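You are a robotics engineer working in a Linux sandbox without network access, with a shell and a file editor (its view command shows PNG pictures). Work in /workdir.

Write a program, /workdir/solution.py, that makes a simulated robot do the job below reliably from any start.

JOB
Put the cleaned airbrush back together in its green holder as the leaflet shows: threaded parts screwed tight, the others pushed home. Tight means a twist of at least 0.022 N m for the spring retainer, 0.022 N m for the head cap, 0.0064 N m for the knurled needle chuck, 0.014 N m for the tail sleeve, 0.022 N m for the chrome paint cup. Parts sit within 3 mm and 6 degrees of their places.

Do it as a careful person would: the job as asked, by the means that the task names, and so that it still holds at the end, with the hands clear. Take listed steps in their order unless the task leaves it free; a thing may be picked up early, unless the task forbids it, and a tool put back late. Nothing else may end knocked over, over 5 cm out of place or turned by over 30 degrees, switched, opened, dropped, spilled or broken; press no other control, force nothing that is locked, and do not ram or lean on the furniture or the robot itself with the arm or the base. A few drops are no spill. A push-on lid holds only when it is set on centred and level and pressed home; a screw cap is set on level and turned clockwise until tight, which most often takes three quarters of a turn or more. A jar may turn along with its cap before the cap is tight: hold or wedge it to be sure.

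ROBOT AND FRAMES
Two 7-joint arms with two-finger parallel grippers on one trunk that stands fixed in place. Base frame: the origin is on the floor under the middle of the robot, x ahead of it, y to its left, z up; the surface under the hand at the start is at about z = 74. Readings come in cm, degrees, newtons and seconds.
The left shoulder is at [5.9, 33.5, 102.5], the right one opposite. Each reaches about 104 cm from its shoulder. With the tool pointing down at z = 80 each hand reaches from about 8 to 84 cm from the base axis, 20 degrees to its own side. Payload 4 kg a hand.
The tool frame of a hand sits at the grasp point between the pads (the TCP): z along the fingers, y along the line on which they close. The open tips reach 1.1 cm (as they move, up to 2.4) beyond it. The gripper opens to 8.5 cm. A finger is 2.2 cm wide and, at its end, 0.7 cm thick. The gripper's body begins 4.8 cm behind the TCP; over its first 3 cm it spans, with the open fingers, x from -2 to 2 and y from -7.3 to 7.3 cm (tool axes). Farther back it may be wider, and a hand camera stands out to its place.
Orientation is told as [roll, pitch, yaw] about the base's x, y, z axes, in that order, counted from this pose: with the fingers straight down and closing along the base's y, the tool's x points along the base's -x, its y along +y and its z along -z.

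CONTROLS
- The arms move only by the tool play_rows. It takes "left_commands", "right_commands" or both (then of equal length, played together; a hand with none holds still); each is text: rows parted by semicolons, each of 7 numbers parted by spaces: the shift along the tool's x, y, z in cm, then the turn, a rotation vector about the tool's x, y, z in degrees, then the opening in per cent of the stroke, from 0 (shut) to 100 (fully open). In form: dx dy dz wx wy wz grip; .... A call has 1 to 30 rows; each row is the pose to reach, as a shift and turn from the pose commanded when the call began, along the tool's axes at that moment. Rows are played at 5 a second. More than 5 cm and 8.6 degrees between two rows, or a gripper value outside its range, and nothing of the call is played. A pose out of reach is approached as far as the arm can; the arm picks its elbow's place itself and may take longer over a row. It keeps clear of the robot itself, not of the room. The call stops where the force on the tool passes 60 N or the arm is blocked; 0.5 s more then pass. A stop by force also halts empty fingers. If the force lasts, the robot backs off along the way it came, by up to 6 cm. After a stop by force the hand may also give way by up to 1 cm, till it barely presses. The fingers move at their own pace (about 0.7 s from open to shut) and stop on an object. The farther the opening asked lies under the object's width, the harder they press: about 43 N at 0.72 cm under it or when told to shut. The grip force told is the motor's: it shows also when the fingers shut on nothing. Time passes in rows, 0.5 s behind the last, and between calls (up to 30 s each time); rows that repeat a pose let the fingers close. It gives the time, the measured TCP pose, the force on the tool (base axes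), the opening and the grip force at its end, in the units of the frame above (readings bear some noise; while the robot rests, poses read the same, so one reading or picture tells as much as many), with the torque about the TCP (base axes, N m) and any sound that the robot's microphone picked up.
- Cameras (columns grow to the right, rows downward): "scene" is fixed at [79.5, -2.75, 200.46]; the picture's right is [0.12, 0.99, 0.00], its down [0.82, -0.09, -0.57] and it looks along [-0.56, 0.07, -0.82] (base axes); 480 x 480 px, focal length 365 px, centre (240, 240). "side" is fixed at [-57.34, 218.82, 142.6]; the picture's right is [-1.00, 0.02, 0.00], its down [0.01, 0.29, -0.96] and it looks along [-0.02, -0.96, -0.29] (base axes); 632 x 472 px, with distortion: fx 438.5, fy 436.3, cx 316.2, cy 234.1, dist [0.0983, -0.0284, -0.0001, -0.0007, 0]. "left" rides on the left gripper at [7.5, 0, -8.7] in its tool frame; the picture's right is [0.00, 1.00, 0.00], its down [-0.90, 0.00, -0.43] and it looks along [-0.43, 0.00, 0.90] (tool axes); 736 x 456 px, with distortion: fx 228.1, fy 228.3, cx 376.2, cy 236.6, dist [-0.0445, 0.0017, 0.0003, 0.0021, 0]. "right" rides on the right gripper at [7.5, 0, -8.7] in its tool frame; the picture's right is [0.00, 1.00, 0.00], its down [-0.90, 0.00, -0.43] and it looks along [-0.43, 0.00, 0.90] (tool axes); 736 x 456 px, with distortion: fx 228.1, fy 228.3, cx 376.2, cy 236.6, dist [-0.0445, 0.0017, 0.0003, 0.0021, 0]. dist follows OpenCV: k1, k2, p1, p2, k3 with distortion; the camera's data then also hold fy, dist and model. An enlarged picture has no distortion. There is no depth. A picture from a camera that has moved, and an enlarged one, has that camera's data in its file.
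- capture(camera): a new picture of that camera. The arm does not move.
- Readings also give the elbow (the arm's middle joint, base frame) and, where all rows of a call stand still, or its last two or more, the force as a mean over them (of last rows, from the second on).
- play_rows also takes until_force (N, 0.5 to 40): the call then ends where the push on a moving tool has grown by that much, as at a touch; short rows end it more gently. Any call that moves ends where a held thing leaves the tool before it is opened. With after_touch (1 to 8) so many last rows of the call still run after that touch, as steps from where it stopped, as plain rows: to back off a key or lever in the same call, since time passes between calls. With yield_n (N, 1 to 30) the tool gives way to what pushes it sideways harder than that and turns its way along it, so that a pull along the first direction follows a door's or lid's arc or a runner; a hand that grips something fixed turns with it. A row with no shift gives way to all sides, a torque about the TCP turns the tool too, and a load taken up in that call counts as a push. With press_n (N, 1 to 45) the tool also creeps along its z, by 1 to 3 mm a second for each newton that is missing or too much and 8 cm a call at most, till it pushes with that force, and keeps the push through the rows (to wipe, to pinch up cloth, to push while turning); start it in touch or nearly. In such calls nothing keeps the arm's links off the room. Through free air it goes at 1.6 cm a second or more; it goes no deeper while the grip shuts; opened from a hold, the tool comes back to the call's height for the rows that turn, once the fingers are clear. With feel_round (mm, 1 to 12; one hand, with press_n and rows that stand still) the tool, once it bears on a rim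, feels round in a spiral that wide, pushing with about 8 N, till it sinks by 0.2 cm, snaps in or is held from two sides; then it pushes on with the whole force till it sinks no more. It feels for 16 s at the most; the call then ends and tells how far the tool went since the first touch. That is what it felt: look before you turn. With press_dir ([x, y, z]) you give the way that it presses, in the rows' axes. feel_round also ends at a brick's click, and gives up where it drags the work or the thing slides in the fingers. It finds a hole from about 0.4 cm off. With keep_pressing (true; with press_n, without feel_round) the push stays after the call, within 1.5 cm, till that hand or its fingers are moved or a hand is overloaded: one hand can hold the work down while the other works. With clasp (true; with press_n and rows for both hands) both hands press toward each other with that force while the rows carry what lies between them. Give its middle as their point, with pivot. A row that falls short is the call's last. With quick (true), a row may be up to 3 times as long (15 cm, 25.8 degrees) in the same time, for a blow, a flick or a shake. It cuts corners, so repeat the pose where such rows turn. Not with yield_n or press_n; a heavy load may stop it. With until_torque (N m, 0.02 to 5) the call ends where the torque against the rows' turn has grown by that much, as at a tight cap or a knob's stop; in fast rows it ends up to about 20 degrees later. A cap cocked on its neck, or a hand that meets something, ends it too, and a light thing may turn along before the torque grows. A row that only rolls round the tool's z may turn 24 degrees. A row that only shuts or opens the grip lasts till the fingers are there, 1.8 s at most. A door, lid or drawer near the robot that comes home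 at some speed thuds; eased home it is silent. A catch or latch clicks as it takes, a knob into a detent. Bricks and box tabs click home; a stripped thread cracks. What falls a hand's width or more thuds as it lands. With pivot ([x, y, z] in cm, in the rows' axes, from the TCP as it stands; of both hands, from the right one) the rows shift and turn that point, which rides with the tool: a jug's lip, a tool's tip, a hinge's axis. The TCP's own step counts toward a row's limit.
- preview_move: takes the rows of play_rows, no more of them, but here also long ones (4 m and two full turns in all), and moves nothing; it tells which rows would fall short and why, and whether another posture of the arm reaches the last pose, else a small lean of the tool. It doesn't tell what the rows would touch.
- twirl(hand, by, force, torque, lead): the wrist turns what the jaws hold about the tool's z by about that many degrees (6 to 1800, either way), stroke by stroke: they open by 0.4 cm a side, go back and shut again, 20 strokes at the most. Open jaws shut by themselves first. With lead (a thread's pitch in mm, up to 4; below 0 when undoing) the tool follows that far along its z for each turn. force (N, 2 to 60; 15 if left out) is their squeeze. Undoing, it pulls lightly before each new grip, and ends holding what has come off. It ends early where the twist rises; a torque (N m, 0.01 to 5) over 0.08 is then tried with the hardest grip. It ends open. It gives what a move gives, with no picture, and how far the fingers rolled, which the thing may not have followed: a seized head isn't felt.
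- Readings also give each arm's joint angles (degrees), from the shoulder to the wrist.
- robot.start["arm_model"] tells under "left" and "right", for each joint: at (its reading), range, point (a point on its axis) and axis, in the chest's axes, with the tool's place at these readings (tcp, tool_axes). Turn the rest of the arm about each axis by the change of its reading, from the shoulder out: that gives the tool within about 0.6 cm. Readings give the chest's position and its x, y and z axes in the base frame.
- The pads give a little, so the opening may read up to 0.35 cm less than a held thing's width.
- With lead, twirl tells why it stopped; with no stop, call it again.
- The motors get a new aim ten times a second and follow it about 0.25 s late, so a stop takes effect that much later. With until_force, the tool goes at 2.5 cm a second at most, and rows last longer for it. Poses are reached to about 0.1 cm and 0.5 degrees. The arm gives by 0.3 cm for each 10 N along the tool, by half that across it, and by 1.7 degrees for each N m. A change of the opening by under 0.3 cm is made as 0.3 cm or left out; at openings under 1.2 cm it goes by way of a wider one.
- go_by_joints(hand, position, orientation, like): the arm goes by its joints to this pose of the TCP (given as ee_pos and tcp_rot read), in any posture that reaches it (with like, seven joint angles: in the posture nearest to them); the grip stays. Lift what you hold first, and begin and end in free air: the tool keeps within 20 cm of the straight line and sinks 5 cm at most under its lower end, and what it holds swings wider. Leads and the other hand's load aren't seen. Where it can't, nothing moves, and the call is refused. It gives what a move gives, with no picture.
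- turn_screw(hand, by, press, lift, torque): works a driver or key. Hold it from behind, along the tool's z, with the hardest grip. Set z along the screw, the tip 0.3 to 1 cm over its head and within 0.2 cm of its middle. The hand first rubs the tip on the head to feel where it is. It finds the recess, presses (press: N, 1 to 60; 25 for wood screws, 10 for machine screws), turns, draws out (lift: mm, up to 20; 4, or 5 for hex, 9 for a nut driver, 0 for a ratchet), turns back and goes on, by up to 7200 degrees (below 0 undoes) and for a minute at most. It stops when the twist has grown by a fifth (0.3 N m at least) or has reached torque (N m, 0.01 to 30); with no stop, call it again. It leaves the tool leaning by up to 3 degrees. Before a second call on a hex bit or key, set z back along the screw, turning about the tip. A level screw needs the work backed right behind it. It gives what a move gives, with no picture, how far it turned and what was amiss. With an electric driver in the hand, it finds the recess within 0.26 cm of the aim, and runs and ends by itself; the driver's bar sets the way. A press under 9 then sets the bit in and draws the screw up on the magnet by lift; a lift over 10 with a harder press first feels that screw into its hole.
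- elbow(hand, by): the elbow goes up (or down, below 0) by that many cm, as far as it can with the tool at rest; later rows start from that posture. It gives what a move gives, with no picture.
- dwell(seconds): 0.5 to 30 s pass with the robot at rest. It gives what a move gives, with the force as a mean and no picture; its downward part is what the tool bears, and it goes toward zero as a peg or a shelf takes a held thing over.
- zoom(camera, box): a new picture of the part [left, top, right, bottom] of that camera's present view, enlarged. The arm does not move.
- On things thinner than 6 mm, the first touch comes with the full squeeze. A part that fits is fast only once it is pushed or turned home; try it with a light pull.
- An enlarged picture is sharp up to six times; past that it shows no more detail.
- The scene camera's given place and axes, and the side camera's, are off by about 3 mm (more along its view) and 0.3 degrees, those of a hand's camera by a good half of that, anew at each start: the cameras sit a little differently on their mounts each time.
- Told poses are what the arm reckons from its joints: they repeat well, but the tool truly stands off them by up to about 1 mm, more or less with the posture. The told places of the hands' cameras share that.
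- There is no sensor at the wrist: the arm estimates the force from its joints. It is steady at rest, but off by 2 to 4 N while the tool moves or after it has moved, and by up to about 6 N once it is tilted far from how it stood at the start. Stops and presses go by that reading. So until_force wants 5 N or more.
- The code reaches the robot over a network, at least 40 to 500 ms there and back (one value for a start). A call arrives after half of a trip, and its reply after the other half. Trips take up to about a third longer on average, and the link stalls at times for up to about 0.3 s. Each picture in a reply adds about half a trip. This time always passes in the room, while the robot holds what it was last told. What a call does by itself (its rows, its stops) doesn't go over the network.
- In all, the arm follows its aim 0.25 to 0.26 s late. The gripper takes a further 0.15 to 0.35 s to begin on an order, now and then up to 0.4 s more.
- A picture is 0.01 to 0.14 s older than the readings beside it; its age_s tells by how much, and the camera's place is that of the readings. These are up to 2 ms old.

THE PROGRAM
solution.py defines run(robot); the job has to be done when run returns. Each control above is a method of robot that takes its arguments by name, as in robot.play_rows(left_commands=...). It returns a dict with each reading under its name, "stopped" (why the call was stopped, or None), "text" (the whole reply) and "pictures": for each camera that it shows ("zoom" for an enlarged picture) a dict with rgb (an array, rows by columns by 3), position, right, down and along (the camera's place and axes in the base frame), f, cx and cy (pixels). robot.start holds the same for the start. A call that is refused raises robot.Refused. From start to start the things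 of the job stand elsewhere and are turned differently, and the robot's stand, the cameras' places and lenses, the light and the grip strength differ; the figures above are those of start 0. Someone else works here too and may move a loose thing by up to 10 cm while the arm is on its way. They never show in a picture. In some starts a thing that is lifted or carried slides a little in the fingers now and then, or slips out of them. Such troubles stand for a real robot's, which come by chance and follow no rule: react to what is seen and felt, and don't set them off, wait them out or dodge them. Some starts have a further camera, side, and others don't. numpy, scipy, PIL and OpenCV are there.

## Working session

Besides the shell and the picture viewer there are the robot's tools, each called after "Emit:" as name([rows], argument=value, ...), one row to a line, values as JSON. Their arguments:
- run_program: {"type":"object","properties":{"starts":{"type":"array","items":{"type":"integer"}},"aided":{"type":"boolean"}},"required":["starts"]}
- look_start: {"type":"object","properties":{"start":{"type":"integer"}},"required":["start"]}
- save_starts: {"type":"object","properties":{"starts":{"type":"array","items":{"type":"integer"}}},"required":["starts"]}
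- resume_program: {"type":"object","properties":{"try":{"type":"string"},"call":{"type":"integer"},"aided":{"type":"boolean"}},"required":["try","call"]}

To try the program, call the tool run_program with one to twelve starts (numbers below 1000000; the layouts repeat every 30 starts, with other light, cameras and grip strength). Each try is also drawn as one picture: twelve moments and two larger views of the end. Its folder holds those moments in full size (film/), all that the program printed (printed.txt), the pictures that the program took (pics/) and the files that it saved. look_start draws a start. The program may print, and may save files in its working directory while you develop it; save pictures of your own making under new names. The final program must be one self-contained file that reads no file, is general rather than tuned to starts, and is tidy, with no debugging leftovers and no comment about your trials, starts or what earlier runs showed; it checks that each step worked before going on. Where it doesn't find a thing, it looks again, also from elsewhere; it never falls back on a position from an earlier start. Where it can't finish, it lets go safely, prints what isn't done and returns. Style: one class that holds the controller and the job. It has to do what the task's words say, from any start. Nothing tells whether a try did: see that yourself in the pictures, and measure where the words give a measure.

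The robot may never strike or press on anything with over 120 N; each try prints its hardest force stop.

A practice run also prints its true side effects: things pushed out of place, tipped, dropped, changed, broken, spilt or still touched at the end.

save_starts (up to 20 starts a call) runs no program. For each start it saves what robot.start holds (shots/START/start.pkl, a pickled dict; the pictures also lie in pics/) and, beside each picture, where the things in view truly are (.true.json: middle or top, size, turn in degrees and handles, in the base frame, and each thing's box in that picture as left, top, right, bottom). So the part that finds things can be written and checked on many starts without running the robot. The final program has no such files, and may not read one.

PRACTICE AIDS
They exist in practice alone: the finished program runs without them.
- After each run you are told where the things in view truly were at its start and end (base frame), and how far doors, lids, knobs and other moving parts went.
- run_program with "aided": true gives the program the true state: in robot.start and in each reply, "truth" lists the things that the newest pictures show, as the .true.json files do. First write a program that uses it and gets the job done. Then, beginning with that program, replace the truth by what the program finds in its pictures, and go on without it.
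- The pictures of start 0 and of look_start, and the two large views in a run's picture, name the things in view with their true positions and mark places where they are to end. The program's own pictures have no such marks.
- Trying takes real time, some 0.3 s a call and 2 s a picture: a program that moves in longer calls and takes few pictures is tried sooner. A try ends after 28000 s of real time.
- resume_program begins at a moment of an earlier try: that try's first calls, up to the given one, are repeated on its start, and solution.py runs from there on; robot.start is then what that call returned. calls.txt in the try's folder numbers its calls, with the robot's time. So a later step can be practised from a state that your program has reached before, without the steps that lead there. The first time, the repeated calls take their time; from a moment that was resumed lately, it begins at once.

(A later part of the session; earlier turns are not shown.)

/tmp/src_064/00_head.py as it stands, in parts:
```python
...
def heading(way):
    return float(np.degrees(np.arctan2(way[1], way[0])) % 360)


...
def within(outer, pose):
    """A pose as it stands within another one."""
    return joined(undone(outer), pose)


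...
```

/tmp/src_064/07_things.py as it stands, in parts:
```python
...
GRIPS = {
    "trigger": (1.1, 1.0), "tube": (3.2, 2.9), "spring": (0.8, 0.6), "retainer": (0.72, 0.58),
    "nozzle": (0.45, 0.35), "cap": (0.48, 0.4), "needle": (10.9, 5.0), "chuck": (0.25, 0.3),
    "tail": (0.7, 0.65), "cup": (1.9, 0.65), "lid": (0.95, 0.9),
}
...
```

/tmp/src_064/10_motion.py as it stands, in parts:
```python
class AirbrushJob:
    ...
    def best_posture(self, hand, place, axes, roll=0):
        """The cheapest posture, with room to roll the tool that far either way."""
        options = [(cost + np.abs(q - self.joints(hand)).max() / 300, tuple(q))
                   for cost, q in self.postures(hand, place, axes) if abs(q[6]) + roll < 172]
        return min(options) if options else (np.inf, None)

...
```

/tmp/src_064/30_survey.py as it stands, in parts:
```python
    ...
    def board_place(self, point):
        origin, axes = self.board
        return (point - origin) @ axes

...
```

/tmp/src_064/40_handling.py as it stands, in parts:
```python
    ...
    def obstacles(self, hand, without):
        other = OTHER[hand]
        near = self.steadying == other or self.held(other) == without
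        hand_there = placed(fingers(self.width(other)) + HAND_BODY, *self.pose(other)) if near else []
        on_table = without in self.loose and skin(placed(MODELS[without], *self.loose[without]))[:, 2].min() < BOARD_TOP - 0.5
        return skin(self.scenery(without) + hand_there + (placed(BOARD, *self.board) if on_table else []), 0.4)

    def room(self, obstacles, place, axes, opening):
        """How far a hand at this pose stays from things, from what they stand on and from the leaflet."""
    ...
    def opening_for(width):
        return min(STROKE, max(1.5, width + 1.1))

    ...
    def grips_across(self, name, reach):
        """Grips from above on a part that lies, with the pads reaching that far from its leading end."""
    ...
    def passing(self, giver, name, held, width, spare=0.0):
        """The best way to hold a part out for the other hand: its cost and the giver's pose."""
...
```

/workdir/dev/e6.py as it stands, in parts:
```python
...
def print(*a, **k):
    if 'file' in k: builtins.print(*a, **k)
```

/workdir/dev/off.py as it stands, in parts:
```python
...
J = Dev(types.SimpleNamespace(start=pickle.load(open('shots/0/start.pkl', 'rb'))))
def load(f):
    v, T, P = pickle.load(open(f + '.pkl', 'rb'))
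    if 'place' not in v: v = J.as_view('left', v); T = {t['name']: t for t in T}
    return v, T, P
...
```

```bash
cd /workdir; sed -n '/def best_grip/,/def stands_up/p;/def grips_across/,/def grips_anywhere/p;/def moved_to/,/def put_elsewhere/p' src/40_handling.py; ls runs/064_start22/state_4*; cat > dev/t_p.py <<'E'
exec(open('/workdir/dev/off.py').read())
f = sys.argv[1]; name = sys.argv[2]
J.__dict__.update(pickle.load(open(f, 'rb'))); print(J.loose[name][0], J.loose[name][1][:, 2], J.board_place(J.loose[name][0]), J.steadying)
G = J.grips_across(name, GRIPS[name][1]); ob = J.obstacles('left', name)
for place, axes, w in G:
    held = within((place, axes), J.loose[name])
    print(place, axes[:, 2], round(heading(axes[:, 0])), 'room %.2f' % J.room(ob, place, axes, J.opening_for(w)), 'post', J.best_posture('left', place, axes, 38)[0], 'pass', J.passing('left', name, held, w, 0.12)[0])
E
python3 dev/t_p.py $(ls runs/064_start22/state_4* | sed -n 1p) spring | head -40
```

```text
    def best_grip(self, hands, name, grips, then=lambda hand, place, axes: 0):
        """The hand and the grip with the most room and the easiest postures; then gives the cost of what follows."""
        options = []
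        for hand in hands:
            obstacles = self.obstacles(hand, name)
            for grip in grips:
                place, axes, width = grip
                room = min(self.room(obstacles, place - axes[:, 2] * back, axes, self.opening_for(width)) for back in (0, 2, 4))
                if room > 0.15:
                    cost = self.best_posture(hand, place, axes)[0] + self.best_posture(hand, self.over(hand, place, axes), axes)[0]
                    cost += 6 * max(0, 1.2 - room) + (1 + axes[2, 2]) * 10 + self.crossing(hand, place)
                    cost += 8 * sum(self.grip_distance(grip, failed) < 0.7 for failed in self.failed_grips)
                    if cost < np.inf:
                        options.append((cost + then(hand, place, axes), hand, grip))
        cost, hand, grip = min(options, key=lambda option: option[0], default=(np.inf, None, None))
        return (hand, grip) if cost < np.inf else (None, None)

    def stands_up(self, name):
    def grips_across(self, name, reach):
        """Grips from above on a part that lies, with the pads reaching that far from its leading end."""
        at, axes = self.loose[name]
        back, width = axes[:, 2], girth(name, reach - 2.2, reach)
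        end = at + back * reach
        if back[2] < -0.85:
            return [(end - back * tip_reach(width), turn(back, spin) @ frame(back, -X), width) for spin in range(0, 360, 15)]
        side = unit(np.cross(Z, back))
        grips = [(end - back * tip_reach(width), frame(back, sign * Z), width) for sign in (1, -1) if back[2] < -0.5]
        for lean in (0, -15, 15, -30, 30):
            z = turn(side, lean) @ -Z
            x = frame(z, back)[:, 0]
            tip = end - 1.1 * x + 0.9 * z
            corners = tip + lattice(np.array([1.1 * x, (self.opening_for(width) / 2 + 0.7) * side]), (1, 1))
            tip += z * max(0, (self.ground(corners) - 0.15 + min(0.2, width / 5) - corners[:, 2]).max()) / z[2]
            if abs(z @ back) < 0.65 and (tip - end + 0.3 * back) @ z > min(0.35, 0.45 * width):
                grips += [(tip - z * tip_reach(width), frame(z, sign * x), width) for sign in (1, -1)]
        return grips

    def grips_anywhere(self, name):
    def moved_to(self, name, pose, spot, degrees=0.0):
        """A thing's pose once it is turned that far about the upright and rests with its middle at a spot of the board."""
        axes = turn(Z, degrees) @ pose[1]
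        points = skin(MODELS[name]) @ axes.T
        middle = (points.min(axis=0) + points.max(axis=0)) / 2
        return self.on_board(*spot) - [*middle[:2], points[:, 2].min()], axes

    def free_spots(self, name, spots):
        others = self.board_place(skin(self.scenery(name)))[:, :2]
        return [spot for spot in spots if np.linalg.norm(others - spot, axis=1).min() > 4.5]

    def carry(self, name, grips, spots, degrees=lambda axes: 0.0):
        """Moves a thing to the first of these spots that one hand reaches; degrees gives its turn from its axes."""
        pose = self.loose[name]
        middle = skin(placed(MODELS[name], *pose)).mean(axis=0)
        for spot in spots:
            goal = self.moved_to(name, pose, spot, degrees(pose[1]))

            def then(hand, place, axes):
                end = joined(goal, within(pose, (place, axes)))
                cost = self.best_posture(hand, *end)[0] + abs(heading(end[1][:, 0]) - heading(axes[:, 0])) / 60
                return cost + self.crossing(hand, end[0]) / 3 + 2 * abs((middle - place) @ axes[:, 0])

            hand, grip = self.best_grip([hand for hand in HANDS if not self.held(hand)], name, grips(), then)
            if hand:
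                break
        else:
            self.give_up_place(name, f"no hand can move the {name}")
        self.make_way(hand, grip[0], goal[0])
        self.grasp(hand, name, grip, grips)
        if grip[1][2, 2] > -0.95:
            self.shift(hand, -6 * grip[1][:, 2], step=0.4)
        self.put_down(hand, spot, degrees(self.held_pose(hand)[1]))

    def put_down(self, hand, spot, degrees=0.0):
        """Takes what a hand holds across the board and then along it, just clear of things, and sets it down."""
        name, start = self.held(hand), self.aim[hand][0]
        goal = self.moved_to(name, self.held_pose(hand), spot, degrees)
        end = joined(goal, undone(self.holding[hand][1]))[0]
        turning = min(degrees + np.array([-360, 0, 360]), key=lambda by: abs(SIDE[hand] * self.joints(hand)[6] - by))
        corner = self.on_board(self.board_place(end)[0], self.board_place(start)[1])[:2]
        path = np.r_[np.linspace(start[:2], corner, 20), np.linspace(corner, end[:2], 20)]
        others = skin(self.scenery(name))
        near = spatial.distance.cdist(others[:, :2], path).min(axis=1) < np.where(name == "holder", 4.3, 5.5)
        near |= np.linalg.norm(others[:, :2] - corner, axis=1) < 7.2
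        height = max(start[2], end[2] + others[near, 2].max(initial=BOARD_TOP) - BOARD_TOP + 1.0)
        self.lift(hand, height - start[2])
        self.swing_to(hand, np.r_[corner, height])
        self.swing_to(hand, np.r_[corner, height], turning)
        self.swing_to(hand, np.r_[end[:2], height])
        self.move(hand, end + 0.6 * Z, step=0.6, rest=1)
        self.move(hand, end - 0.3 * Z, step=0.1, until_force=7)
        self.loose[name] = np.r_[self.held_pose(hand)[0][:2], goal[0][2]], goal[1]
        self.let_go(hand, 7 if name == "holder" else 4)

    def put_elsewhere(self, name, spots):
runs/064_start22/state_408.pkl
runs/064_start22/state_43.pkl
runs/064_start22/state_433.pkl
runs/064_start22/state_446.pkl
runs/064_start22/state_471.pkl
runs/064_start22/state_484.pkl
[ 58.61 -12.5   75.23] [-0.42  0.9   0.11] [ 2.38 -0.71  0.33] None
[ 58.82 -12.95  77.33] [ 0.  0. -1.] 115 room 6.71 post 1.426987730319895 pass inf
[ 58.82 -12.95  77.33] [ 0.  0. -1.] 295 room 7.09 post inf pass 15.260234722602172
```

```bash
cd /workdir; for s in 33 29; do f=runs/064_start$s/log.txt; echo == $s; sed -n '/fit_part needle/,/fit_part cup/p' $f | grep -E "fit_part|-> push|-> short|>>|grip_again|screw_tight|push_home|sight s|agreeing" | grep -v "== state" | cut -c1-175 | sed 's/^ *//' | awk '{k=$0; sub(/^#[0-9]+ /,"",k); if(k!=p)print; p=k}'; done; grep -h "measure_short right\|-> short" runs/064_start{20,22,23,24,26,28,29,33}/log.txt | grep -A1 "right chuck" | grep -o "short [-0-9.]* " | tr '\n' ' '
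```

```text
== 33
#595 fit_part needle
#643 fit106 sight s0.40 by [0.05 0.25 0.06] [0. 0. 0.] 1.8s
#644 fit107 agreeing s0.25 by [-0.04 -0.39 -0.09] [0. 0. 0.] 0.6s
#658 -> push 0.7 short 3.85 [29.85  9.66 82.13] dF [-0.3 -0.7 -2.6] w 0.13
#658 push_home right needle 18
#658 -> push 0.7 short 3.85 [29.85  9.66 82.13] dF [-0.3 -0.7 -2.6] w 0.13
#660 grip_again right needle
#666 -> push 1.1 short 0.27 [29.89  9.43 82.17] dF [-0.1 -1.1  1.1] w 0.13
#666 push_home right needle 24
#667 >> heard: snap
#670 -> push 10.1 short 0.10 [29.9   9.62 82.2 ] dF [ -1.9 -10.    3.7] w 0.13
#674 -> short -0.01 [30.32 17.01 82.13] t90.0 h266.6  barrel [30.35 17.68 82.13] 
#675 fit_part chuck
#706 fit113 sight s0.44 by [-0.01 -0.07 -0.  ] [0. 0. 0.] 2.2s
#707 fit114 agreeing s0.52 by [-0.03 -0.19 -0.05] [0. 0. 0.] 0.7s
#719 -> push 1.0 short 0.28 [29.9  10.45 82.03] dF [-0.2 -1.  -0.4] w 0.82
#719 screw_tight right chuck
#720 -> push 4.7 short 0.28 [29.91 10.45 82.03] dF [-0.8 -4.7  0.1] w 0.82
#723 >> fingers rolled: 2.0 | strokes: 2 | stopped: the twist at the wrist rose to the torque asked for
#729 -> short 0.28 [30.04 12.6  82.13] t90.0 h266.6  barrel [30.34 17.63 82.13] 
#730 fit_part tail
#761 fit121 sight s0.44 by [-0.02 -0.34  0.  ] [0. 0. 0.] 2.2s
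#762 fit122 agreeing s0.38 by [0.   0.12 0.03] [0. 0. 0.] 0.7s
#771 -> push 6.3 short 1.56 [29.86  9.3  81.97] dF [ 1.  -6.4  2.2] w 1.25
#777 -> push 9.2 short 0.35 [29.92 10.52 81.95] dF [-1.8 -9.1  1.7] w 1.25
#777 screw_tight right tail
#777 -> push 9.2 short 0.35 [29.92 10.52 81.95] dF [-1.8 -9.1  1.7] w 1.25
#780 >> strokes: 2
#807 >> fingers rolled: 22.0 | strokes: 2 | stopped: the twist at the wrist rose to the torque asked for
#809 >> fingers rolled: 2.0 | strokes: 2 | stopped: the twist at the wrist rose to the torque asked for
#813 -> short 0.11 [29.94 10.82 82.13] t90.0 h266.6  barrel [30.32 17.32 82.13] 
#815 fit_part cup
== 29
#592 fit_part needle
#646 fit102 sight s0.39 by [0.09 0.08 0.12] [0. 0. 0.] 1.7s
#647 fit103 agreeing s0.48 by [-0.08 -0.1  -0.02] [0. 0. 0.] 0.6s
#661 -> push -0.5 short 3.85 [33.06  1.29 82.13] dF [-1.   0.6 -1.4] w 0.14
#661 push_home right needle 18
#661 -> push -0.5 short 3.85 [33.06  1.29 82.13] dF [-1.   0.6 -1.4] w 0.14
#663 grip_again right needle
#669 -> push 2.1 short 0.26 [33.09  0.96 82.18] dF [-1.4 -2.   2.4] w 0.14
#669 push_home right needle 24
#670 >> heard: snap
#672 -> push 11.3 short 0.05 [33.13  1.17 82.23] dF [ -2.5 -11.1   4.4] w 0.14
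#676 -> short 0.11 [33.87  8.42 82.15] t90.0 h264.3  barrel [33.95  9.21 82.15] 
#677 fit_part chuck
#708 fit110 sight s0.44 by [-0.02  0.02 -0.01] [0. 0. 0.] 2.2s
#709 fit111 agreeing s0.51 by [-0.06 -0.13 -0.03] [0. 0. 0.] 0.7s
#720 >> heard: pop
#723 -> push 0.7 short 0.28 [33.08  2.1  82.1 ] dF [ 2.  -0.9 -2.4] w 0.85
#723 screw_tight right chuck
#724 -> push 5.5 short 0.28 [33.13  2.11 82.13] dF [ 0.9 -5.6 -2.8] w 0.85
#725 >> heard: snap
#727 >> strokes: 2
#756 >> fingers rolled: 2.0 | strokes: 2 | stopped: the twist at the wrist rose to the torque asked for
#762 -> short 0.09 [33.46  4.45 82.14] t90.0 h264.3  barrel [33.94  9.27 82.14] 
#763 fit_part tail
#764 >> right hand out of reach, approached as far as the arm can: row 1
#795 fit118 sight s0.33 by [-0.01 -0.08  0.03] [0. 0. 0.] 2.5s
#796 fit119 agreeing s0.45 by [-0.06 -0.07 -0.02] [0. 0. 0.] 0.8s
#803 -> push 2.4 short 0.32 [33.12  2.24 81.73] dF [ 0.6 -2.5 -0.9] w 1.22
#803 screw_tight right tail
#804 -> push 5.3 short 0.32 [33.12  2.24 81.73] dF [ 0.7 -5.4 -0.2] w 1.22
#807 >> strokes: 2
#836 >> fingers rolled: 28.0 | strokes: 2 | stopped: the twist at the wrist rose to the torque asked for
#838 >> fingers rolled: 2.0 | strokes: 2 | stopped: the twist at the wrist rose to the torque asked for
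#842 -> short 0.08 [33.29  2.73 82.14] t90.0 h264.3  barrel [33.94  9.18 82.14] 
#843 >> right hand out of reach, approached as far as the arm can: row 1
#844 fit_part cup
short 0.08  short 0.09  short 0.06  short -0.04  short 0.09  short 0.07  short 0.09  short 0.28  
```

```bash
cd /workdir; ls; wc -l src/*.py; cat dev/ed.py; cat dev/e8.py; cat dev/mk.sh
```

```text
__pycache__
dev
final_candidate.py
pics
runs
shots
solution.py
src
start0
v
    97 src/00_head.py
    79 src/05_shapes.py
   158 src/07_things.py
   337 src/10_motion.py
   166 src/20_vision.py
   369 src/30_survey.py
   395 src/40_handling.py
   155 src/50_holder.py
   302 src/60_parts.py
    69 src/70_job.py
     4 src/90_run.py
  2131 total
def sub(p,a,b):
    import glob
    p=glob.glob('/workdir/src/%s*'%p)[0] if '/' not in p else p
    s=open(p).read(); assert s.count(a)==1,(p,a,s.count(a)); open(p,'w').write(s.replace(a,b))
LIMIT = 10 ** 9; Dev.KEEP = False
def run(robot):
    global LIMIT
    if time.time() < 1798708620: LIMIT = 1798708620 - time.time()
    j = Dev(robot)
    try: j.work()
    except SystemError: print('cut off by the practice time limit; not done', [n for n in SEATS if n not in j.done])
    except BaseException: j.p(traceback.format_exc()); raise
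    finally: j.checkpoint('end')
#!/bin/bash
# usage: mk.sh main.py [state.pkl]
cd /workdir; cat src/[0-8]*.py dev/consts.py dev/dbg.py "$1" > solution.py
if [ -n "$2" ]; then python3 -c "
import zlib,base64,sys;print('SAVED = %r' % base64.b64encode(zlib.compress(open('$2','rb').read())).decode())" >> solution.py; fi
python3 -m py_compile solution.py; python3 -m pyflakes solution.py 2>/dev/null | head
```

```bash
cd /workdir; cat src/60_parts.py
```

```text
    # ------------------------------------------------------------ fitting a part

    def agreeing(self, view, model, hiding=()):
        """The view, shifted so that it shows a model just where that is taken to be."""
        middle = view["near"][0] if "near" in view else np.mean([piece["at"] for piece in model], axis=0)
        seen = dict(view, hiding=view["hiding"] + list(hiding))
        at, _, score = self.fit([seen], placed(model, -middle), middle, UPRIGHT, across(middle - view["place"], 0.55))
        if score < 0.25:
            raise Trouble("a camera doesn't show the airbrush clearly")
        return dict(view, place=view["place"] + middle - at)

    def measure_held(self, hand, views, shifts, turns):
        """Renews how a thing sits in the fingers."""
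        name, pose, width = self.holding[hand]
        local = []
        for view in views:
            back = undone(view["tools"][hand])
            place, axes = joined(back, (view["place"], view["axes"]))
            local.append({key: value for key, value in view.items() if key != "near"}
                         | dict(place=place, axes=axes, hiding=placed(view["hiding"], *back)))
        fits = []
        for share in (0.25, 1, 2.5):
            if share <= 1 or score < CLEAR[name] + 0.1:
                fits.append(self.fit(local, MODELS[name], *pose, min(share, 1.4) * np.array(shifts), share * np.array(turns)))
            at, axes, score = max(fits, key=lambda found: found[2] - 0.12 * np.linalg.norm(found[0] - pose[0]))
        if name in PARTS and np.radians(angle_between(axes[:, 2], -Z)) * length_of(name) < 0.08:
            at, axes, _ = self.fit(local, MODELS[name], at, frame(-Z, X), np.eye(3) * 0.15)
        if score < 0.7 * CLEAR[name]:
            raise Trouble(f"the {name} doesn't show in the fingers")
        self.holding[hand] = name, (at, axes), width

    def seat_pose(self, name, short=0.0):
        return joined(self.barrel, self.seat(name, short))

    def working_axes(self, hand, name):
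        out = self.seat_pose(name)[1][:, 2]
        return frame(-out, Z if out[2] < 0.5 else turn(Z, 15 * SIDE[hand]) @ self.barrel[1][:, 1] * SIDE[hand])

    def tool_for(self, hand, name, short, roll=0.0):
        """The pose of the tool that holds a part in line with its seat, that far short of it, and the wrist off the table."""
        at, axes = self.holding[hand][1]
        lead = np.maximum(-axes[:, 2], [-0.05 if SEATS[name][1][1] else -1, -1, -1])
        tool = self.working_axes(hand, name) @ turn(Z, roll) @ frame(lead, X).T
        return self.seat_pose(name, short)[0] - tool @ at, tool

    def held_short(self, hand, name):
        at, axes = self.seat_pose(name)
        return (self.held_pose(hand)[0] - at) @ axes[:, 2]

    def approach_seat(self, hand, place, axes):
        level = axes[2, 2] > -0.5
        self.reach(hand, self.drawn_back(hand, place + (2 * Z - 2 * axes[:, 2]) * level, axes), axes, 45)
        self.move(hand, place, step=1.2)

    def view_of_seat(self, hand, point):
        """An enlarged picture of a point on the airbrush, which the holder may hide in part."""
        picture = self.look(hand, point, 4.5 if hand == self.steadying else 6)
        return self.among([picture], point, placed(HOLDER, *self.loose["holder"]))[0]

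    def sight(self, hand, name, poses, point):
        """Looks at a part at a point by its seat, from these poses of its hand and with the other hand's camera.

        The first camera renews the barrel's place, and the other one is brought to agree. Gives the views of both.
        """
        other, own, watched, parts = OTHER[hand], [], [], []
        mouth = self.seat(name, SEATS[name][2])[0]
        mark = self.barrel[0] + self.barrel[1] @ np.maximum(mouth, TUBE_END)
        for pose in poses:
            self.move(hand, *pose, rest=2)
            parts.append(placed(PARTS[name], *self.held_pose(hand), False) if self.held(hand) else [])
            own.append(self.view_of_seat(hand, (point + mark) / 2))
            watched.append(self.view_of_seat(other, point))
        at, axes, score = self.fit([dict(seen, near=(mark, 3.6), hiding=seen["hiding"] + part) for seen, part in zip(own, parts)],
                                   self.airbrush(), *self.barrel, np.eye(3) * 0.5)
        if score < 0.25:
            raise Trouble(f"the seat of the {name} doesn't show")
        self.barrel, rest = (at, axes), placed(self.airbrush(without=name), at, axes)
        part = parts[-1] or placed(PARTS[name], *self.seat_pose(name, self.short[name]), False)
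        seen = dict(self.view_of_seat(other, mark - 0.8 * self.seat_pose(name)[1][:, 2]), near=(mark, 3.6))
        self.watch_error = self.agreeing(seen, rest, part)["place"] - seen["place"]
        return self.among(own, mark, rest), self.among([dict(seen, place=seen["place"] + self.watch_error) for seen in watched], mark, rest)

    @staticmethod
    def sight_rolls(hand, name):
        """How a hand rolls to see a seat from two sides; a level one keeps its knuckles off the stands."""
        return (-38, 38) if SEATS[name][1][2] else (45 * SIDE[hand], -25 * SIDE[hand])

    def line_up(self, hand, name):
        """Holds a part before its seat and measures both. A part that hangs too far askew is laid down."""
        short = SEATS[name][2] + (1.3 if name == "needle" else 2.0)
        self.approach_seat(hand, *self.tool_for(hand, name, short))
        poses = [self.tool_for(hand, name, short, roll) for roll in self.sight_rolls(hand, name)]
        own, watched = self.sight(hand, name, poses, self.seat_pose(name, short + (2.0 if name == "needle" else -0.3))[0])
        self.measure_held(hand, own[:1] + watched, [0.7 * X, 0.15 * Y, 0.8 * Z], [min(14, 60 / length_of(name)) * Y])
        lined = joined(self.tool_for(hand, name, short), self.holding[hand][1])
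        if angle_between(lined[1][:, 2], self.seat_pose(name)[1][:, 2]) > 7:
            self.back_off(hand, keep=False)
            raise Trouble(f"the {name} hung askew in the fingers")

    def creep(self, hand, name, goal, limit, free):
        """Moves a part in, step by step, till it is only that short or pushes that hard. Gives its push."""
        out = self.seat_pose(name)[1][:, 2]
        push = (self.force(hand) - free) @ out
        sliding = True
        while push < limit and (ahead := self.held_short(hand, name) - goal) > 0.04:
            if sliding and push < 2 and 0.5 < ahead < SEATS[name][2] - goal - 0.3:
                sliding = not self.shift(hand, -out * (ahead - 0.15), step=0.08, until_force=5)
            self.shift(hand, -out * min(0.25 if sliding else 0.15, ahead + 0.03, 0.06 + (limit - push) * 0.035), step=0.1, rest=2)
            push = (self.force(hand) - free) @ out
            if "leant on" in self.now["text"]:
                raise Trouble(f"the {hand} arm touches something")
        return push

    def nearest_in_this_grip(self, hand, name):
        """How short of its seat a part stands when the finger tips reach the barrel."""
        return GRIPS[name][0] - 0.12 - (self.holding[hand][1][0][2] - tip_reach(self.width(hand)))

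    def wring(self, hand):
        place, axes = self.aim[hand]
        self.play(hand, [(place, axes @ turn(Z, roll)) for roll in (8, 8, 0, -8, -8, 0) * 3 + (0, 0)])

    def slide_in(self, hand, name, goal, free, feel):
        """Moves a part in with a light push. Tells whether it gets as far as the goal.

        Where the part drags, it is wrung; where it bears on the rim, it may feel round once for the hole.
        """
        shorts = []
        while self.creep(hand, name, goal, 7.5 if shorts else 5, free) >= 5 and self.held_short(hand, name) > goal + 0.15:
            shorts.append(self.held_short(hand, name))
            if shorts[-1] > SEATS[name][2] - 0.25:
                if len(shorts) > 1 or not feel:
                    return False
                self.move(hand, rest=3, press_n=8, feel_round=2)
                if self.held_short(hand, name) < min(shorts[-1] - 0.2, goal + 0.3):
                    break
            elif len(shorts) > 3 and shorts[-3] - shorts[-1] < 0.06:
                return False
            else:
                self.wring(hand)
        return True

    def come_near(self, hand, name, gap, roll=0.0):
        """Brings a part to that gap before the mouth of its seat. Gives the force that the hand reads there, in free air."""
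        self.settle(hand, *self.tool_for(hand, name, SEATS[name][2] + gap + 0.25, roll), within=0.035, step=0.5)
        self.shift(hand, -0.25 * self.seat_pose(name)[1][:, 2], step=0.1, rest=3)
        return self.force(hand)

    def enter(self, hand, name):
        """Brings a part into its seat. Gives the force read in free air."""
        if name == "nozzle":
            return self.turn_in(hand, name)
        free = self.come_near(hand, name, 0.3)
        self.work_in(hand, name, free)
        return free

    def turn_in(self, hand, name):
        """Offers a part that fits its bore only at some turns at one roll after another, and looks whether it is in."""
        for feel in (False, True):
            for roll in (0, 22, -22, 45):
                free = self.come_near(hand, name, 0.45, roll * SIDE[hand])
                self.creep(hand, name, 0.3, 5, free)
                if feel and self.held_short(hand, name) > SEATS[name][2]:
                    self.move(hand, rest=3, press_n=8, feel_round=2)
                self.short[name] = self.held_short(hand, name)
                self.measure_short(hand, name)
                if self.short[name] < SEATS[name][2] + 0.05:
                    return free
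                del self.short[name]
                self.shift(hand, 0.6 * self.seat_pose(name)[1][:, 2], step=0.2)
        raise Trouble(f"the {name} doesn't go in")

    def work_in(self, hand, name, free):
        """Slides a part in most of the way; where it catches on a rim, tries a little to each side."""
        goal = max(0.3, self.nearest_in_this_grip(hand, name) + 0.2)
        out, line = self.seat_pose(name)[1][:, 2], self.aim[hand][0]
        sides = across(out)
        tries = [(radius * np.array([np.cos(t), np.sin(t)])) @ sides for radius, count in ((0.09, 6), (0.18, 10))
                 for t in np.arange(count) * 2 * np.pi / count]
        for count, offset in enumerate(tries):
            if self.slide_in(hand, name, goal, free, feel=name != "needle" and count % 7 == 0):
                self.short[name] = self.held_short(hand, name)
                return
            inside_by = SEATS[name][2] - self.held_short(hand, name)
            place = self.aim[hand][0] + (0.65 + inside_by * (0 < inside_by < 1)) * out
            self.move(hand, place, step=0.2)
            self.move(hand, line + out * ((place - line) @ out) + offset, rest=2)
        self.move(hand, *self.tool_for(hand, name, SEATS[name][2] + 1.5), step=0.3)
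        self.short.pop(name, None)
        raise Trouble(f"the {name} doesn't go in")

    def push_home(self, hand, name, free, hardest):
        """Pushes a part till it snaps in, wringing it a little as the push grows. The barrel yields to the push."""
        nearest = self.nearest_in_this_grip(hand, name)
        if nearest > 0.25:
            self.creep(hand, name, nearest + 0.2, 12, free)
        elif name == "spring":
            self.creep(hand, name, 0.0, 4, free)
        else:
            for limit in range(9, hardest + 1, 3):
                push = self.creep(hand, name, -0.1 - 0.02 * limit, limit, free)
                if not self.snapped:
                    self.wring(hand)
                if self.snapped:
                    break
            self.shift(hand, -self.aim[hand][1][:, 2] * 0.03 * push, rest=1)

    def screw_tight(self, hand, name, free):
        """Turns a part in strokes of the fingers till its twist has twice risen to what it needs."""
        self.creep(hand, name, 0.0, 4, free)
        axes, stops = self.working_axes(hand, name), 0
        self.holding[hand] = None
        self.move(hand, self.pose(hand)[0], opening=self.width(hand) + 0.8)
        for _ in range(28):
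            self.move(hand, axes=axes @ turn(Z, -40))
            text = self.call("twirl", hand=hand, by=80, force=12, torque=TWISTS[name], lead=0.7)["text"]
            self.aim[hand], self.opening[hand] = self.pose(hand), self.width(hand)
            stops = stops + 1 if "twist at the wrist rose" in text else 0
            if stops == 2 or "hold nothing" in text:
                break
        self.move(hand, axes=axes)
        return stops == 2

    def behind(self, hand, name, roll=0.0):
        """The pose of the tool with its tips a little behind a part that is on the barrel."""
        return self.seat_pose(name, self.short[name] + length_of(name) + 3.6)[0], self.working_axes(hand, name) @ turn(Z, roll)

    def plainest_point(self, name):
        """The point of a part on the barrel that is best looked at."""
        return self.seat_pose(name, self.short[name] + max(length_of(name) - 1.5, min(length_of(name), 1.0)))[0]

    def measure_short(self, hand, name):
        """Measures in the other hand's camera how far a part stands short of its seat; it counts as lost if it isn't there."""
        self.short[name] = max(self.short[name], 0.2)
        point, (at, axes) = self.plainest_point(name), self.seat_pose(name, self.short[name] + 0.2)
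        view = self.view_of_seat(OTHER[hand], point)
        views = self.among([dict(view, place=view["place"] + self.watch_error, near=(point, 3.0))], at,
                           placed(self.airbrush(without=name), *self.barrel))
        aside = unit(np.cross(axes[:, 2], point - view["place"])) * (0.2 if self.steadying else 0.5)
        skew = unit(point - view["place"]) * min(6, 12 / length_of(name))
        found, _, score = self.fit(views, PARTS[name], at, axes, [0.55 * axes[:, 2], aside], [skew])
        if score < 0.27:
            del self.short[name]
            raise Trouble(f"the {name} isn't on the barrel")
        self.short[name] = max(-0.1, (found - self.seat_pose(name)[0]) @ axes[:, 2])

    def grip_again(self, hand, name):
        """Takes a part that is on the barrel by the grip in which it goes all the way home."""
        at, axes = self.seat_pose(name, self.short[name])
        height = LAST_GRIPS.get(name, GRIPS[name][0])
        width = girth(name, height + 0.15, 20)
        place, tool = at + axes[:, 2] * (height + tip_reach(width)), self.working_axes(hand, name)
        self.set_opening(hand, self.opening_for(width))
        self.settle(hand, place, tool, step=0.5)
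        free = self.force(hand)
        try:
            self.squeeze(hand, name, width)
        except Missed:
            del self.short[name]
            raise
        self.holding[hand] = name, within(self.pose(hand), (at, axes)), self.width(hand)
        return free

    def fit_part(self, name):
        out = SEATS[name][1]
        hands = HANDS if out[2] else ["left" if out[1] > 0 else "right"]
        hand = hands[-1] if name in self.short else self.take(name, hands)
        self.rise(hand)
        if np.linalg.norm((self.aim[hand][0] - self.barrel_seat()[0])[:2]) < 22 and self.steadying != OTHER[hand]:
            self.step_aside(hand, 34 if hand == "left" else 10)
        if out[2]:
            self.watch(OTHER[hand], name)
        else:
            self.steady_barrel(OTHER[hand])
        if name in self.short:
            self.approach_seat(hand, *self.behind(hand, name))
            self.sight(hand, name, [self.behind(hand, name, roll) for roll in self.sight_rolls(hand, name)], self.plainest_point(name))
            if self.short[name] < 1.5:
                self.measure_short(hand, name)
        else:
            self.line_up(hand, name)
            self.snapped = False
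            free = self.enter(hand, name)
        for hardest in (18, 24, 30, 36, 45):
            if not self.held(hand):
                free = self.grip_again(hand, name)
                if self.short[name] > 1.0:
                    self.work_in(hand, name, free)
            if name in TWISTS:
                tight = self.screw_tight(hand, name, free)
            else:
                self.push_home(hand, name, free, hardest)
            self.short[name] = max(0.0, self.held_short(hand, name)) if self.held(hand) else 0.0
            self.let_go(hand, (self.aim[hand][0] - self.behind(hand, name)[0]) @ self.aim[hand][1][:, 2])
            if self.short[name] < 1.5:
                self.measure_short(hand, name)
            fast = tight if name in TWISTS else self.snapped or name == "spring" or (hardest >= 30 and self.short[name] < 0.15)
            if fast and self.short[name] < (0.75 if name == "spring" else 0.45):
                self.short[name] = 0.0
                self.move(hand, self.aim[hand][0] - 3 * self.aim[hand][1][:, 2], self.working_axes(hand, name), step=1.5)
                return
        raise Trouble(f"the {name} doesn't go home")
```

```bash
cd /workdir; grep -n "def locate" -A48 src/30_survey.py; grep -n "def put_elsewhere" -A22 src/*.py; grep -n "def carry" -A36 src/*.py; grep -n "def pick_up" -A45 src/40_handling.py; sed -n 20,97p src/00_head.py
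```

```text
src/40_handling.py:286:    def put_elsewhere(self, name, spots):
src/40_handling.py-287-        def grips():
src/40_handling.py-288-            if self.stands_up(name):
src/40_handling.py-289-                return self.grips_from_behind(name, GRIPS[name][0])
src/40_handling.py-290-            return self.grips_across(name, 3.6 if name == "cup" else GRIPS[name][1])
src/40_handling.py-291-
src/40_handling.py-292-        def any_grips():
src/40_handling.py-293-            return self.grips_anywhere(name)
src/40_handling.py-294-
src/40_handling.py-295-        def usable():
src/40_handling.py-296-            return next((kind for kind in (grips, any_grips) if self.best_grip(HANDS, name, kind())[0]), None)
src/40_handling.py-297-
src/40_handling.py-298-        at, (holder, axes) = self.loose[name][0], self.loose["holder"]
src/40_handling.py-299-        if not usable() and 0 < np.max(np.abs((at - holder) @ axes)[:2] - FOOT_SIZE[:2] / 2) < 5 and "cup" not in self.short:
src/40_handling.py-300-            self.move_holder(self.loading_place(holder), axes[:, 1])
src/40_handling.py-301-        self.carry(name, usable() or grips, self.free_spots(name, spots))
src/40_handling.py-302-
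src/40_handling.py-303-    @staticmethod
src/40_handling.py-304-    def passing_height(name, held, width):
src/40_handling.py-305-        """How near to a part's leading end other fingers come while these hold it by its front."""
src/40_handling.py-306-        pad = lattice(np.array([1.1 * X, 2 * Z]), (11, 20)) + (tip_reach(width) - 2) * Z
src/40_handling.py-307-        local = (pad - held[0]) @ held[1]
src/40_handling.py-308-        covered = local[np.hypot(local[:, 0], local[:, 1]) < 1.15, 2].max()
src/40_handling.py:242:    def carry(self, name, grips, spots, degrees=lambda axes: 0.0):
src/40_handling.py-243-        """Moves a thing to the first of these spots that one hand reaches; degrees gives its turn from its axes."""
src/40_handling.py-244-        pose = self.loose[name]
src/40_handling.py-245-        middle = skin(placed(MODELS[name], *pose)).mean(axis=0)
src/40_handling.py-246-        for spot in spots:
src/40_handling.py-247-            goal = self.moved_to(name, pose, spot, degrees(pose[1]))
src/40_handling.py-248-
src/40_handling.py-249-            def then(hand, place, axes):
src/40_handling.py-250-                end = joined(goal, within(pose, (place, axes)))
src/40_handling.py-251-                cost = self.best_posture(hand, *end)[0] + abs(heading(end[1][:, 0]) - heading(axes[:, 0])) / 60
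src/40_handling.py-252-                return cost + self.crossing(hand, end[0]) / 3 + 2 * abs((middle - place) @ axes[:, 0])
src/40_handling.py-253-
src/40_handling.py-254-            hand, grip = self.best_grip([hand for hand in HANDS if not self.held(hand)], name, grips(), then)
src/40_handling.py-255-            if hand:
src/40_handling.py-256-                break
src/40_handling.py-257-        else:
src/40_handling.py-258-            self.give_up_place(name, f"no hand can move the {name}")
src/40_handling.py-259-        self.make_way(hand, grip[0], goal[0])
src/40_handling.py-260-        self.grasp(hand, name, grip, grips)
src/40_handling.py-261-        if grip[1][2, 2] > -0.95:
src/40_handling.py-262-            self.shift(hand, -6 * grip[1][:, 2], step=0.4)
src/40_handling.py-263-        self.put_down(hand, spot, degrees(self.held_pose(hand)[1]))
src/40_handling.py-264-
src/40_handling.py-265-    def put_down(self, hand, spot, degrees=0.0):
src/40_handling.py-266-        """Takes what a hand holds across the board and then along it, just clear of things, and sets it down."""
src/40_handling.py-267-        name, start = self.held(hand), self.aim[hand][0]
src/40_handling.py-268-        goal = self.moved_to(name, self.held_pose(hand), spot, degrees)
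src/40_handling.py-269-        end = joined(goal, undone(self.holding[hand][1]))[0]
src/40_handling.py-270-        turning = min(degrees + np.array([-360, 0, 360]), key=lambda by: abs(SIDE[hand] * self.joints(hand)[6] - by))
src/40_handling.py-271-        corner = self.on_board(self.board_place(end)[0], self.board_place(start)[1])[:2]
src/40_handling.py-272-        path = np.r_[np.linspace(start[:2], corner, 20), np.linspace(corner, end[:2], 20)]
src/40_handling.py-273-        others = skin(self.scenery(name))
src/40_handling.py-274-        near = spatial.distance.cdist(others[:, :2], path).min(axis=1) < np.where(name == "holder", 4.3, 5.5)
src/40_handling.py-275-        near |= np.linalg.norm(others[:, :2] - corner, axis=1) < 7.2
src/40_handling.py-276-        height = max(start[2], end[2] + others[near, 2].max(initial=BOARD_TOP) - BOARD_TOP + 1.0)
src/40_handling.py-277-        self.lift(hand, height - start[2])
src/40_handling.py-278-        self.swing_to(hand, np.r_[corner, height])
357:    def pick_up(self, name, hands):
358-        """Lifts a part: from behind with one of these hands if it stands, else by its front with the other one."""
359-        if self.stands_up(name):
360-            pickers = hands
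361-
362-            def grips():
363-                return self.grips_from_behind(name, FIRST_NEEDLE_GRIP if name == "needle" else GRIPS[name][0])
364-        else:
365-            pickers = [OTHER[hand] for hand in hands]
366-
367-            def grips():
368-                return self.grips_across(name, GRIPS[name][1])
369-
370-        def then(hand, place, axes):
371-            held, grip_width = within((place, axes), self.loose[name]), grips()[0][2]
372-            return 0 if held[1][2, 2] < -0.9 else self.passing(hand, name, held, grip_width, 0.12)[0]
373-
374-        hand, grip = self.best_grip(pickers, name, grips(), then)
375-        if not hand:
376-            self.put_elsewhere(name, SPARE_PLACES)
377-            del self.loose[name]
378-            raise Trouble(f"the {name} had to be moved first")
379-        other = OTHER[hand]
380-        if self.steadying != other or not self.on_stand(name) or np.linalg.norm((self.aim[other][0] - grip[0])[:2]) < 22:
381-            self.make_way(hand, grip[0])
382-        proper = self.grasp(hand, name, grip, grips)
383-        self.lift(hand, 5.5 if name == "needle" else 2.0, 0.25)
384-        if not proper:
385-            self.back_off(hand, keep=False)
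386-            raise Trouble(f"the {name} sat badly in the fingers")
387-        return hand
388-
389-    def take(self, name, hands):
390-        """Gets a part into one of these hands, held from behind. Gives that hand."""
391-        hand = self.hand_with(name) or self.pick_up(name, hands)
392-        if self.holding[hand][1][1][2, 2] < -0.8:
393-            return hand
394-        self.hand_over(hand)
395-        return OTHER[hand]
STROKE = 8.5
ATTEMPTS = 12
ELBOW_ROOM = 56
MAST_AT = -4
CAMERA_AT = np.array([7.5, 0.0, -8.7])
CAMERA_AXES = np.array([[0.0, 1.0, 0.0], [-0.9026, 0.0, -0.4305], [-0.4305, 0.0, 0.9026]]).T

TABLE_TOP = 74.0
BOARD_TOP = 74.9
CLEAR_HEIGHT = 93.0
UPRIGHT = np.eye(3)


class Trouble(Exception):
    """A step did not work out."""


class Missed(Trouble):
    """The fingers have shut on nothing."""


def unit(v):
    v = np.asarray(v, float)
    return v / np.linalg.norm(v)


def turn(axis, degrees):
    return Rotation.from_rotvec(unit(axis) * degrees, degrees=True).as_matrix()


def frame(z, x):
    """The axes whose z is the one given and whose x lies nearest to the one given."""
    z = unit(z)
    x = unit(np.asarray(x, float) - z * np.dot(x, z))
    return np.stack([x, np.cross(z, x), z], axis=1)


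def angle_between(a, b):
    return float(np.degrees(np.arccos(np.clip(unit(a) @ unit(b), -1, 1))))


def heading(way):
    return float(np.degrees(np.arctan2(way[1], way[0])) % 360)


def across(way, length=1.0):
    """Two ways square to this one."""
    return frame(way, X if abs(unit(way)[0]) < 0.9 else Y).T[:2] * length


def spun(rotation):
    return Rotation.from_rotvec(rotation, degrees=True).as_matrix()


def lattice(ways, counts):
    """Even steps along each of the ways, that many to either side."""
    spans = [np.linspace(-1, 1, 2 * int(count) + 1) for count in counts]
    return np.stack(np.meshgrid(*spans), axis=-1).reshape(-1, len(ways)) @ ways if spans else np.zeros((1, 3))


def joined(outer, inner):
    """A pose (a place and axes) given within another one, in the wider frame."""
    return outer[0] + outer[1] @ inner[0], outer[1] @ inner[1]


def undone(pose):
    return -pose[1].T @ pose[0], pose[1].T


def within(outer, pose):
    """A pose as it stands within another one."""
    return joined(undone(outer), pose)


def tip_reach(width):
    """How far the finger tips stand beyond the TCP at this opening."""
    return np.sqrt(5.7 ** 2 - (width / 2 - 0.535) ** 2) - 3.28
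```

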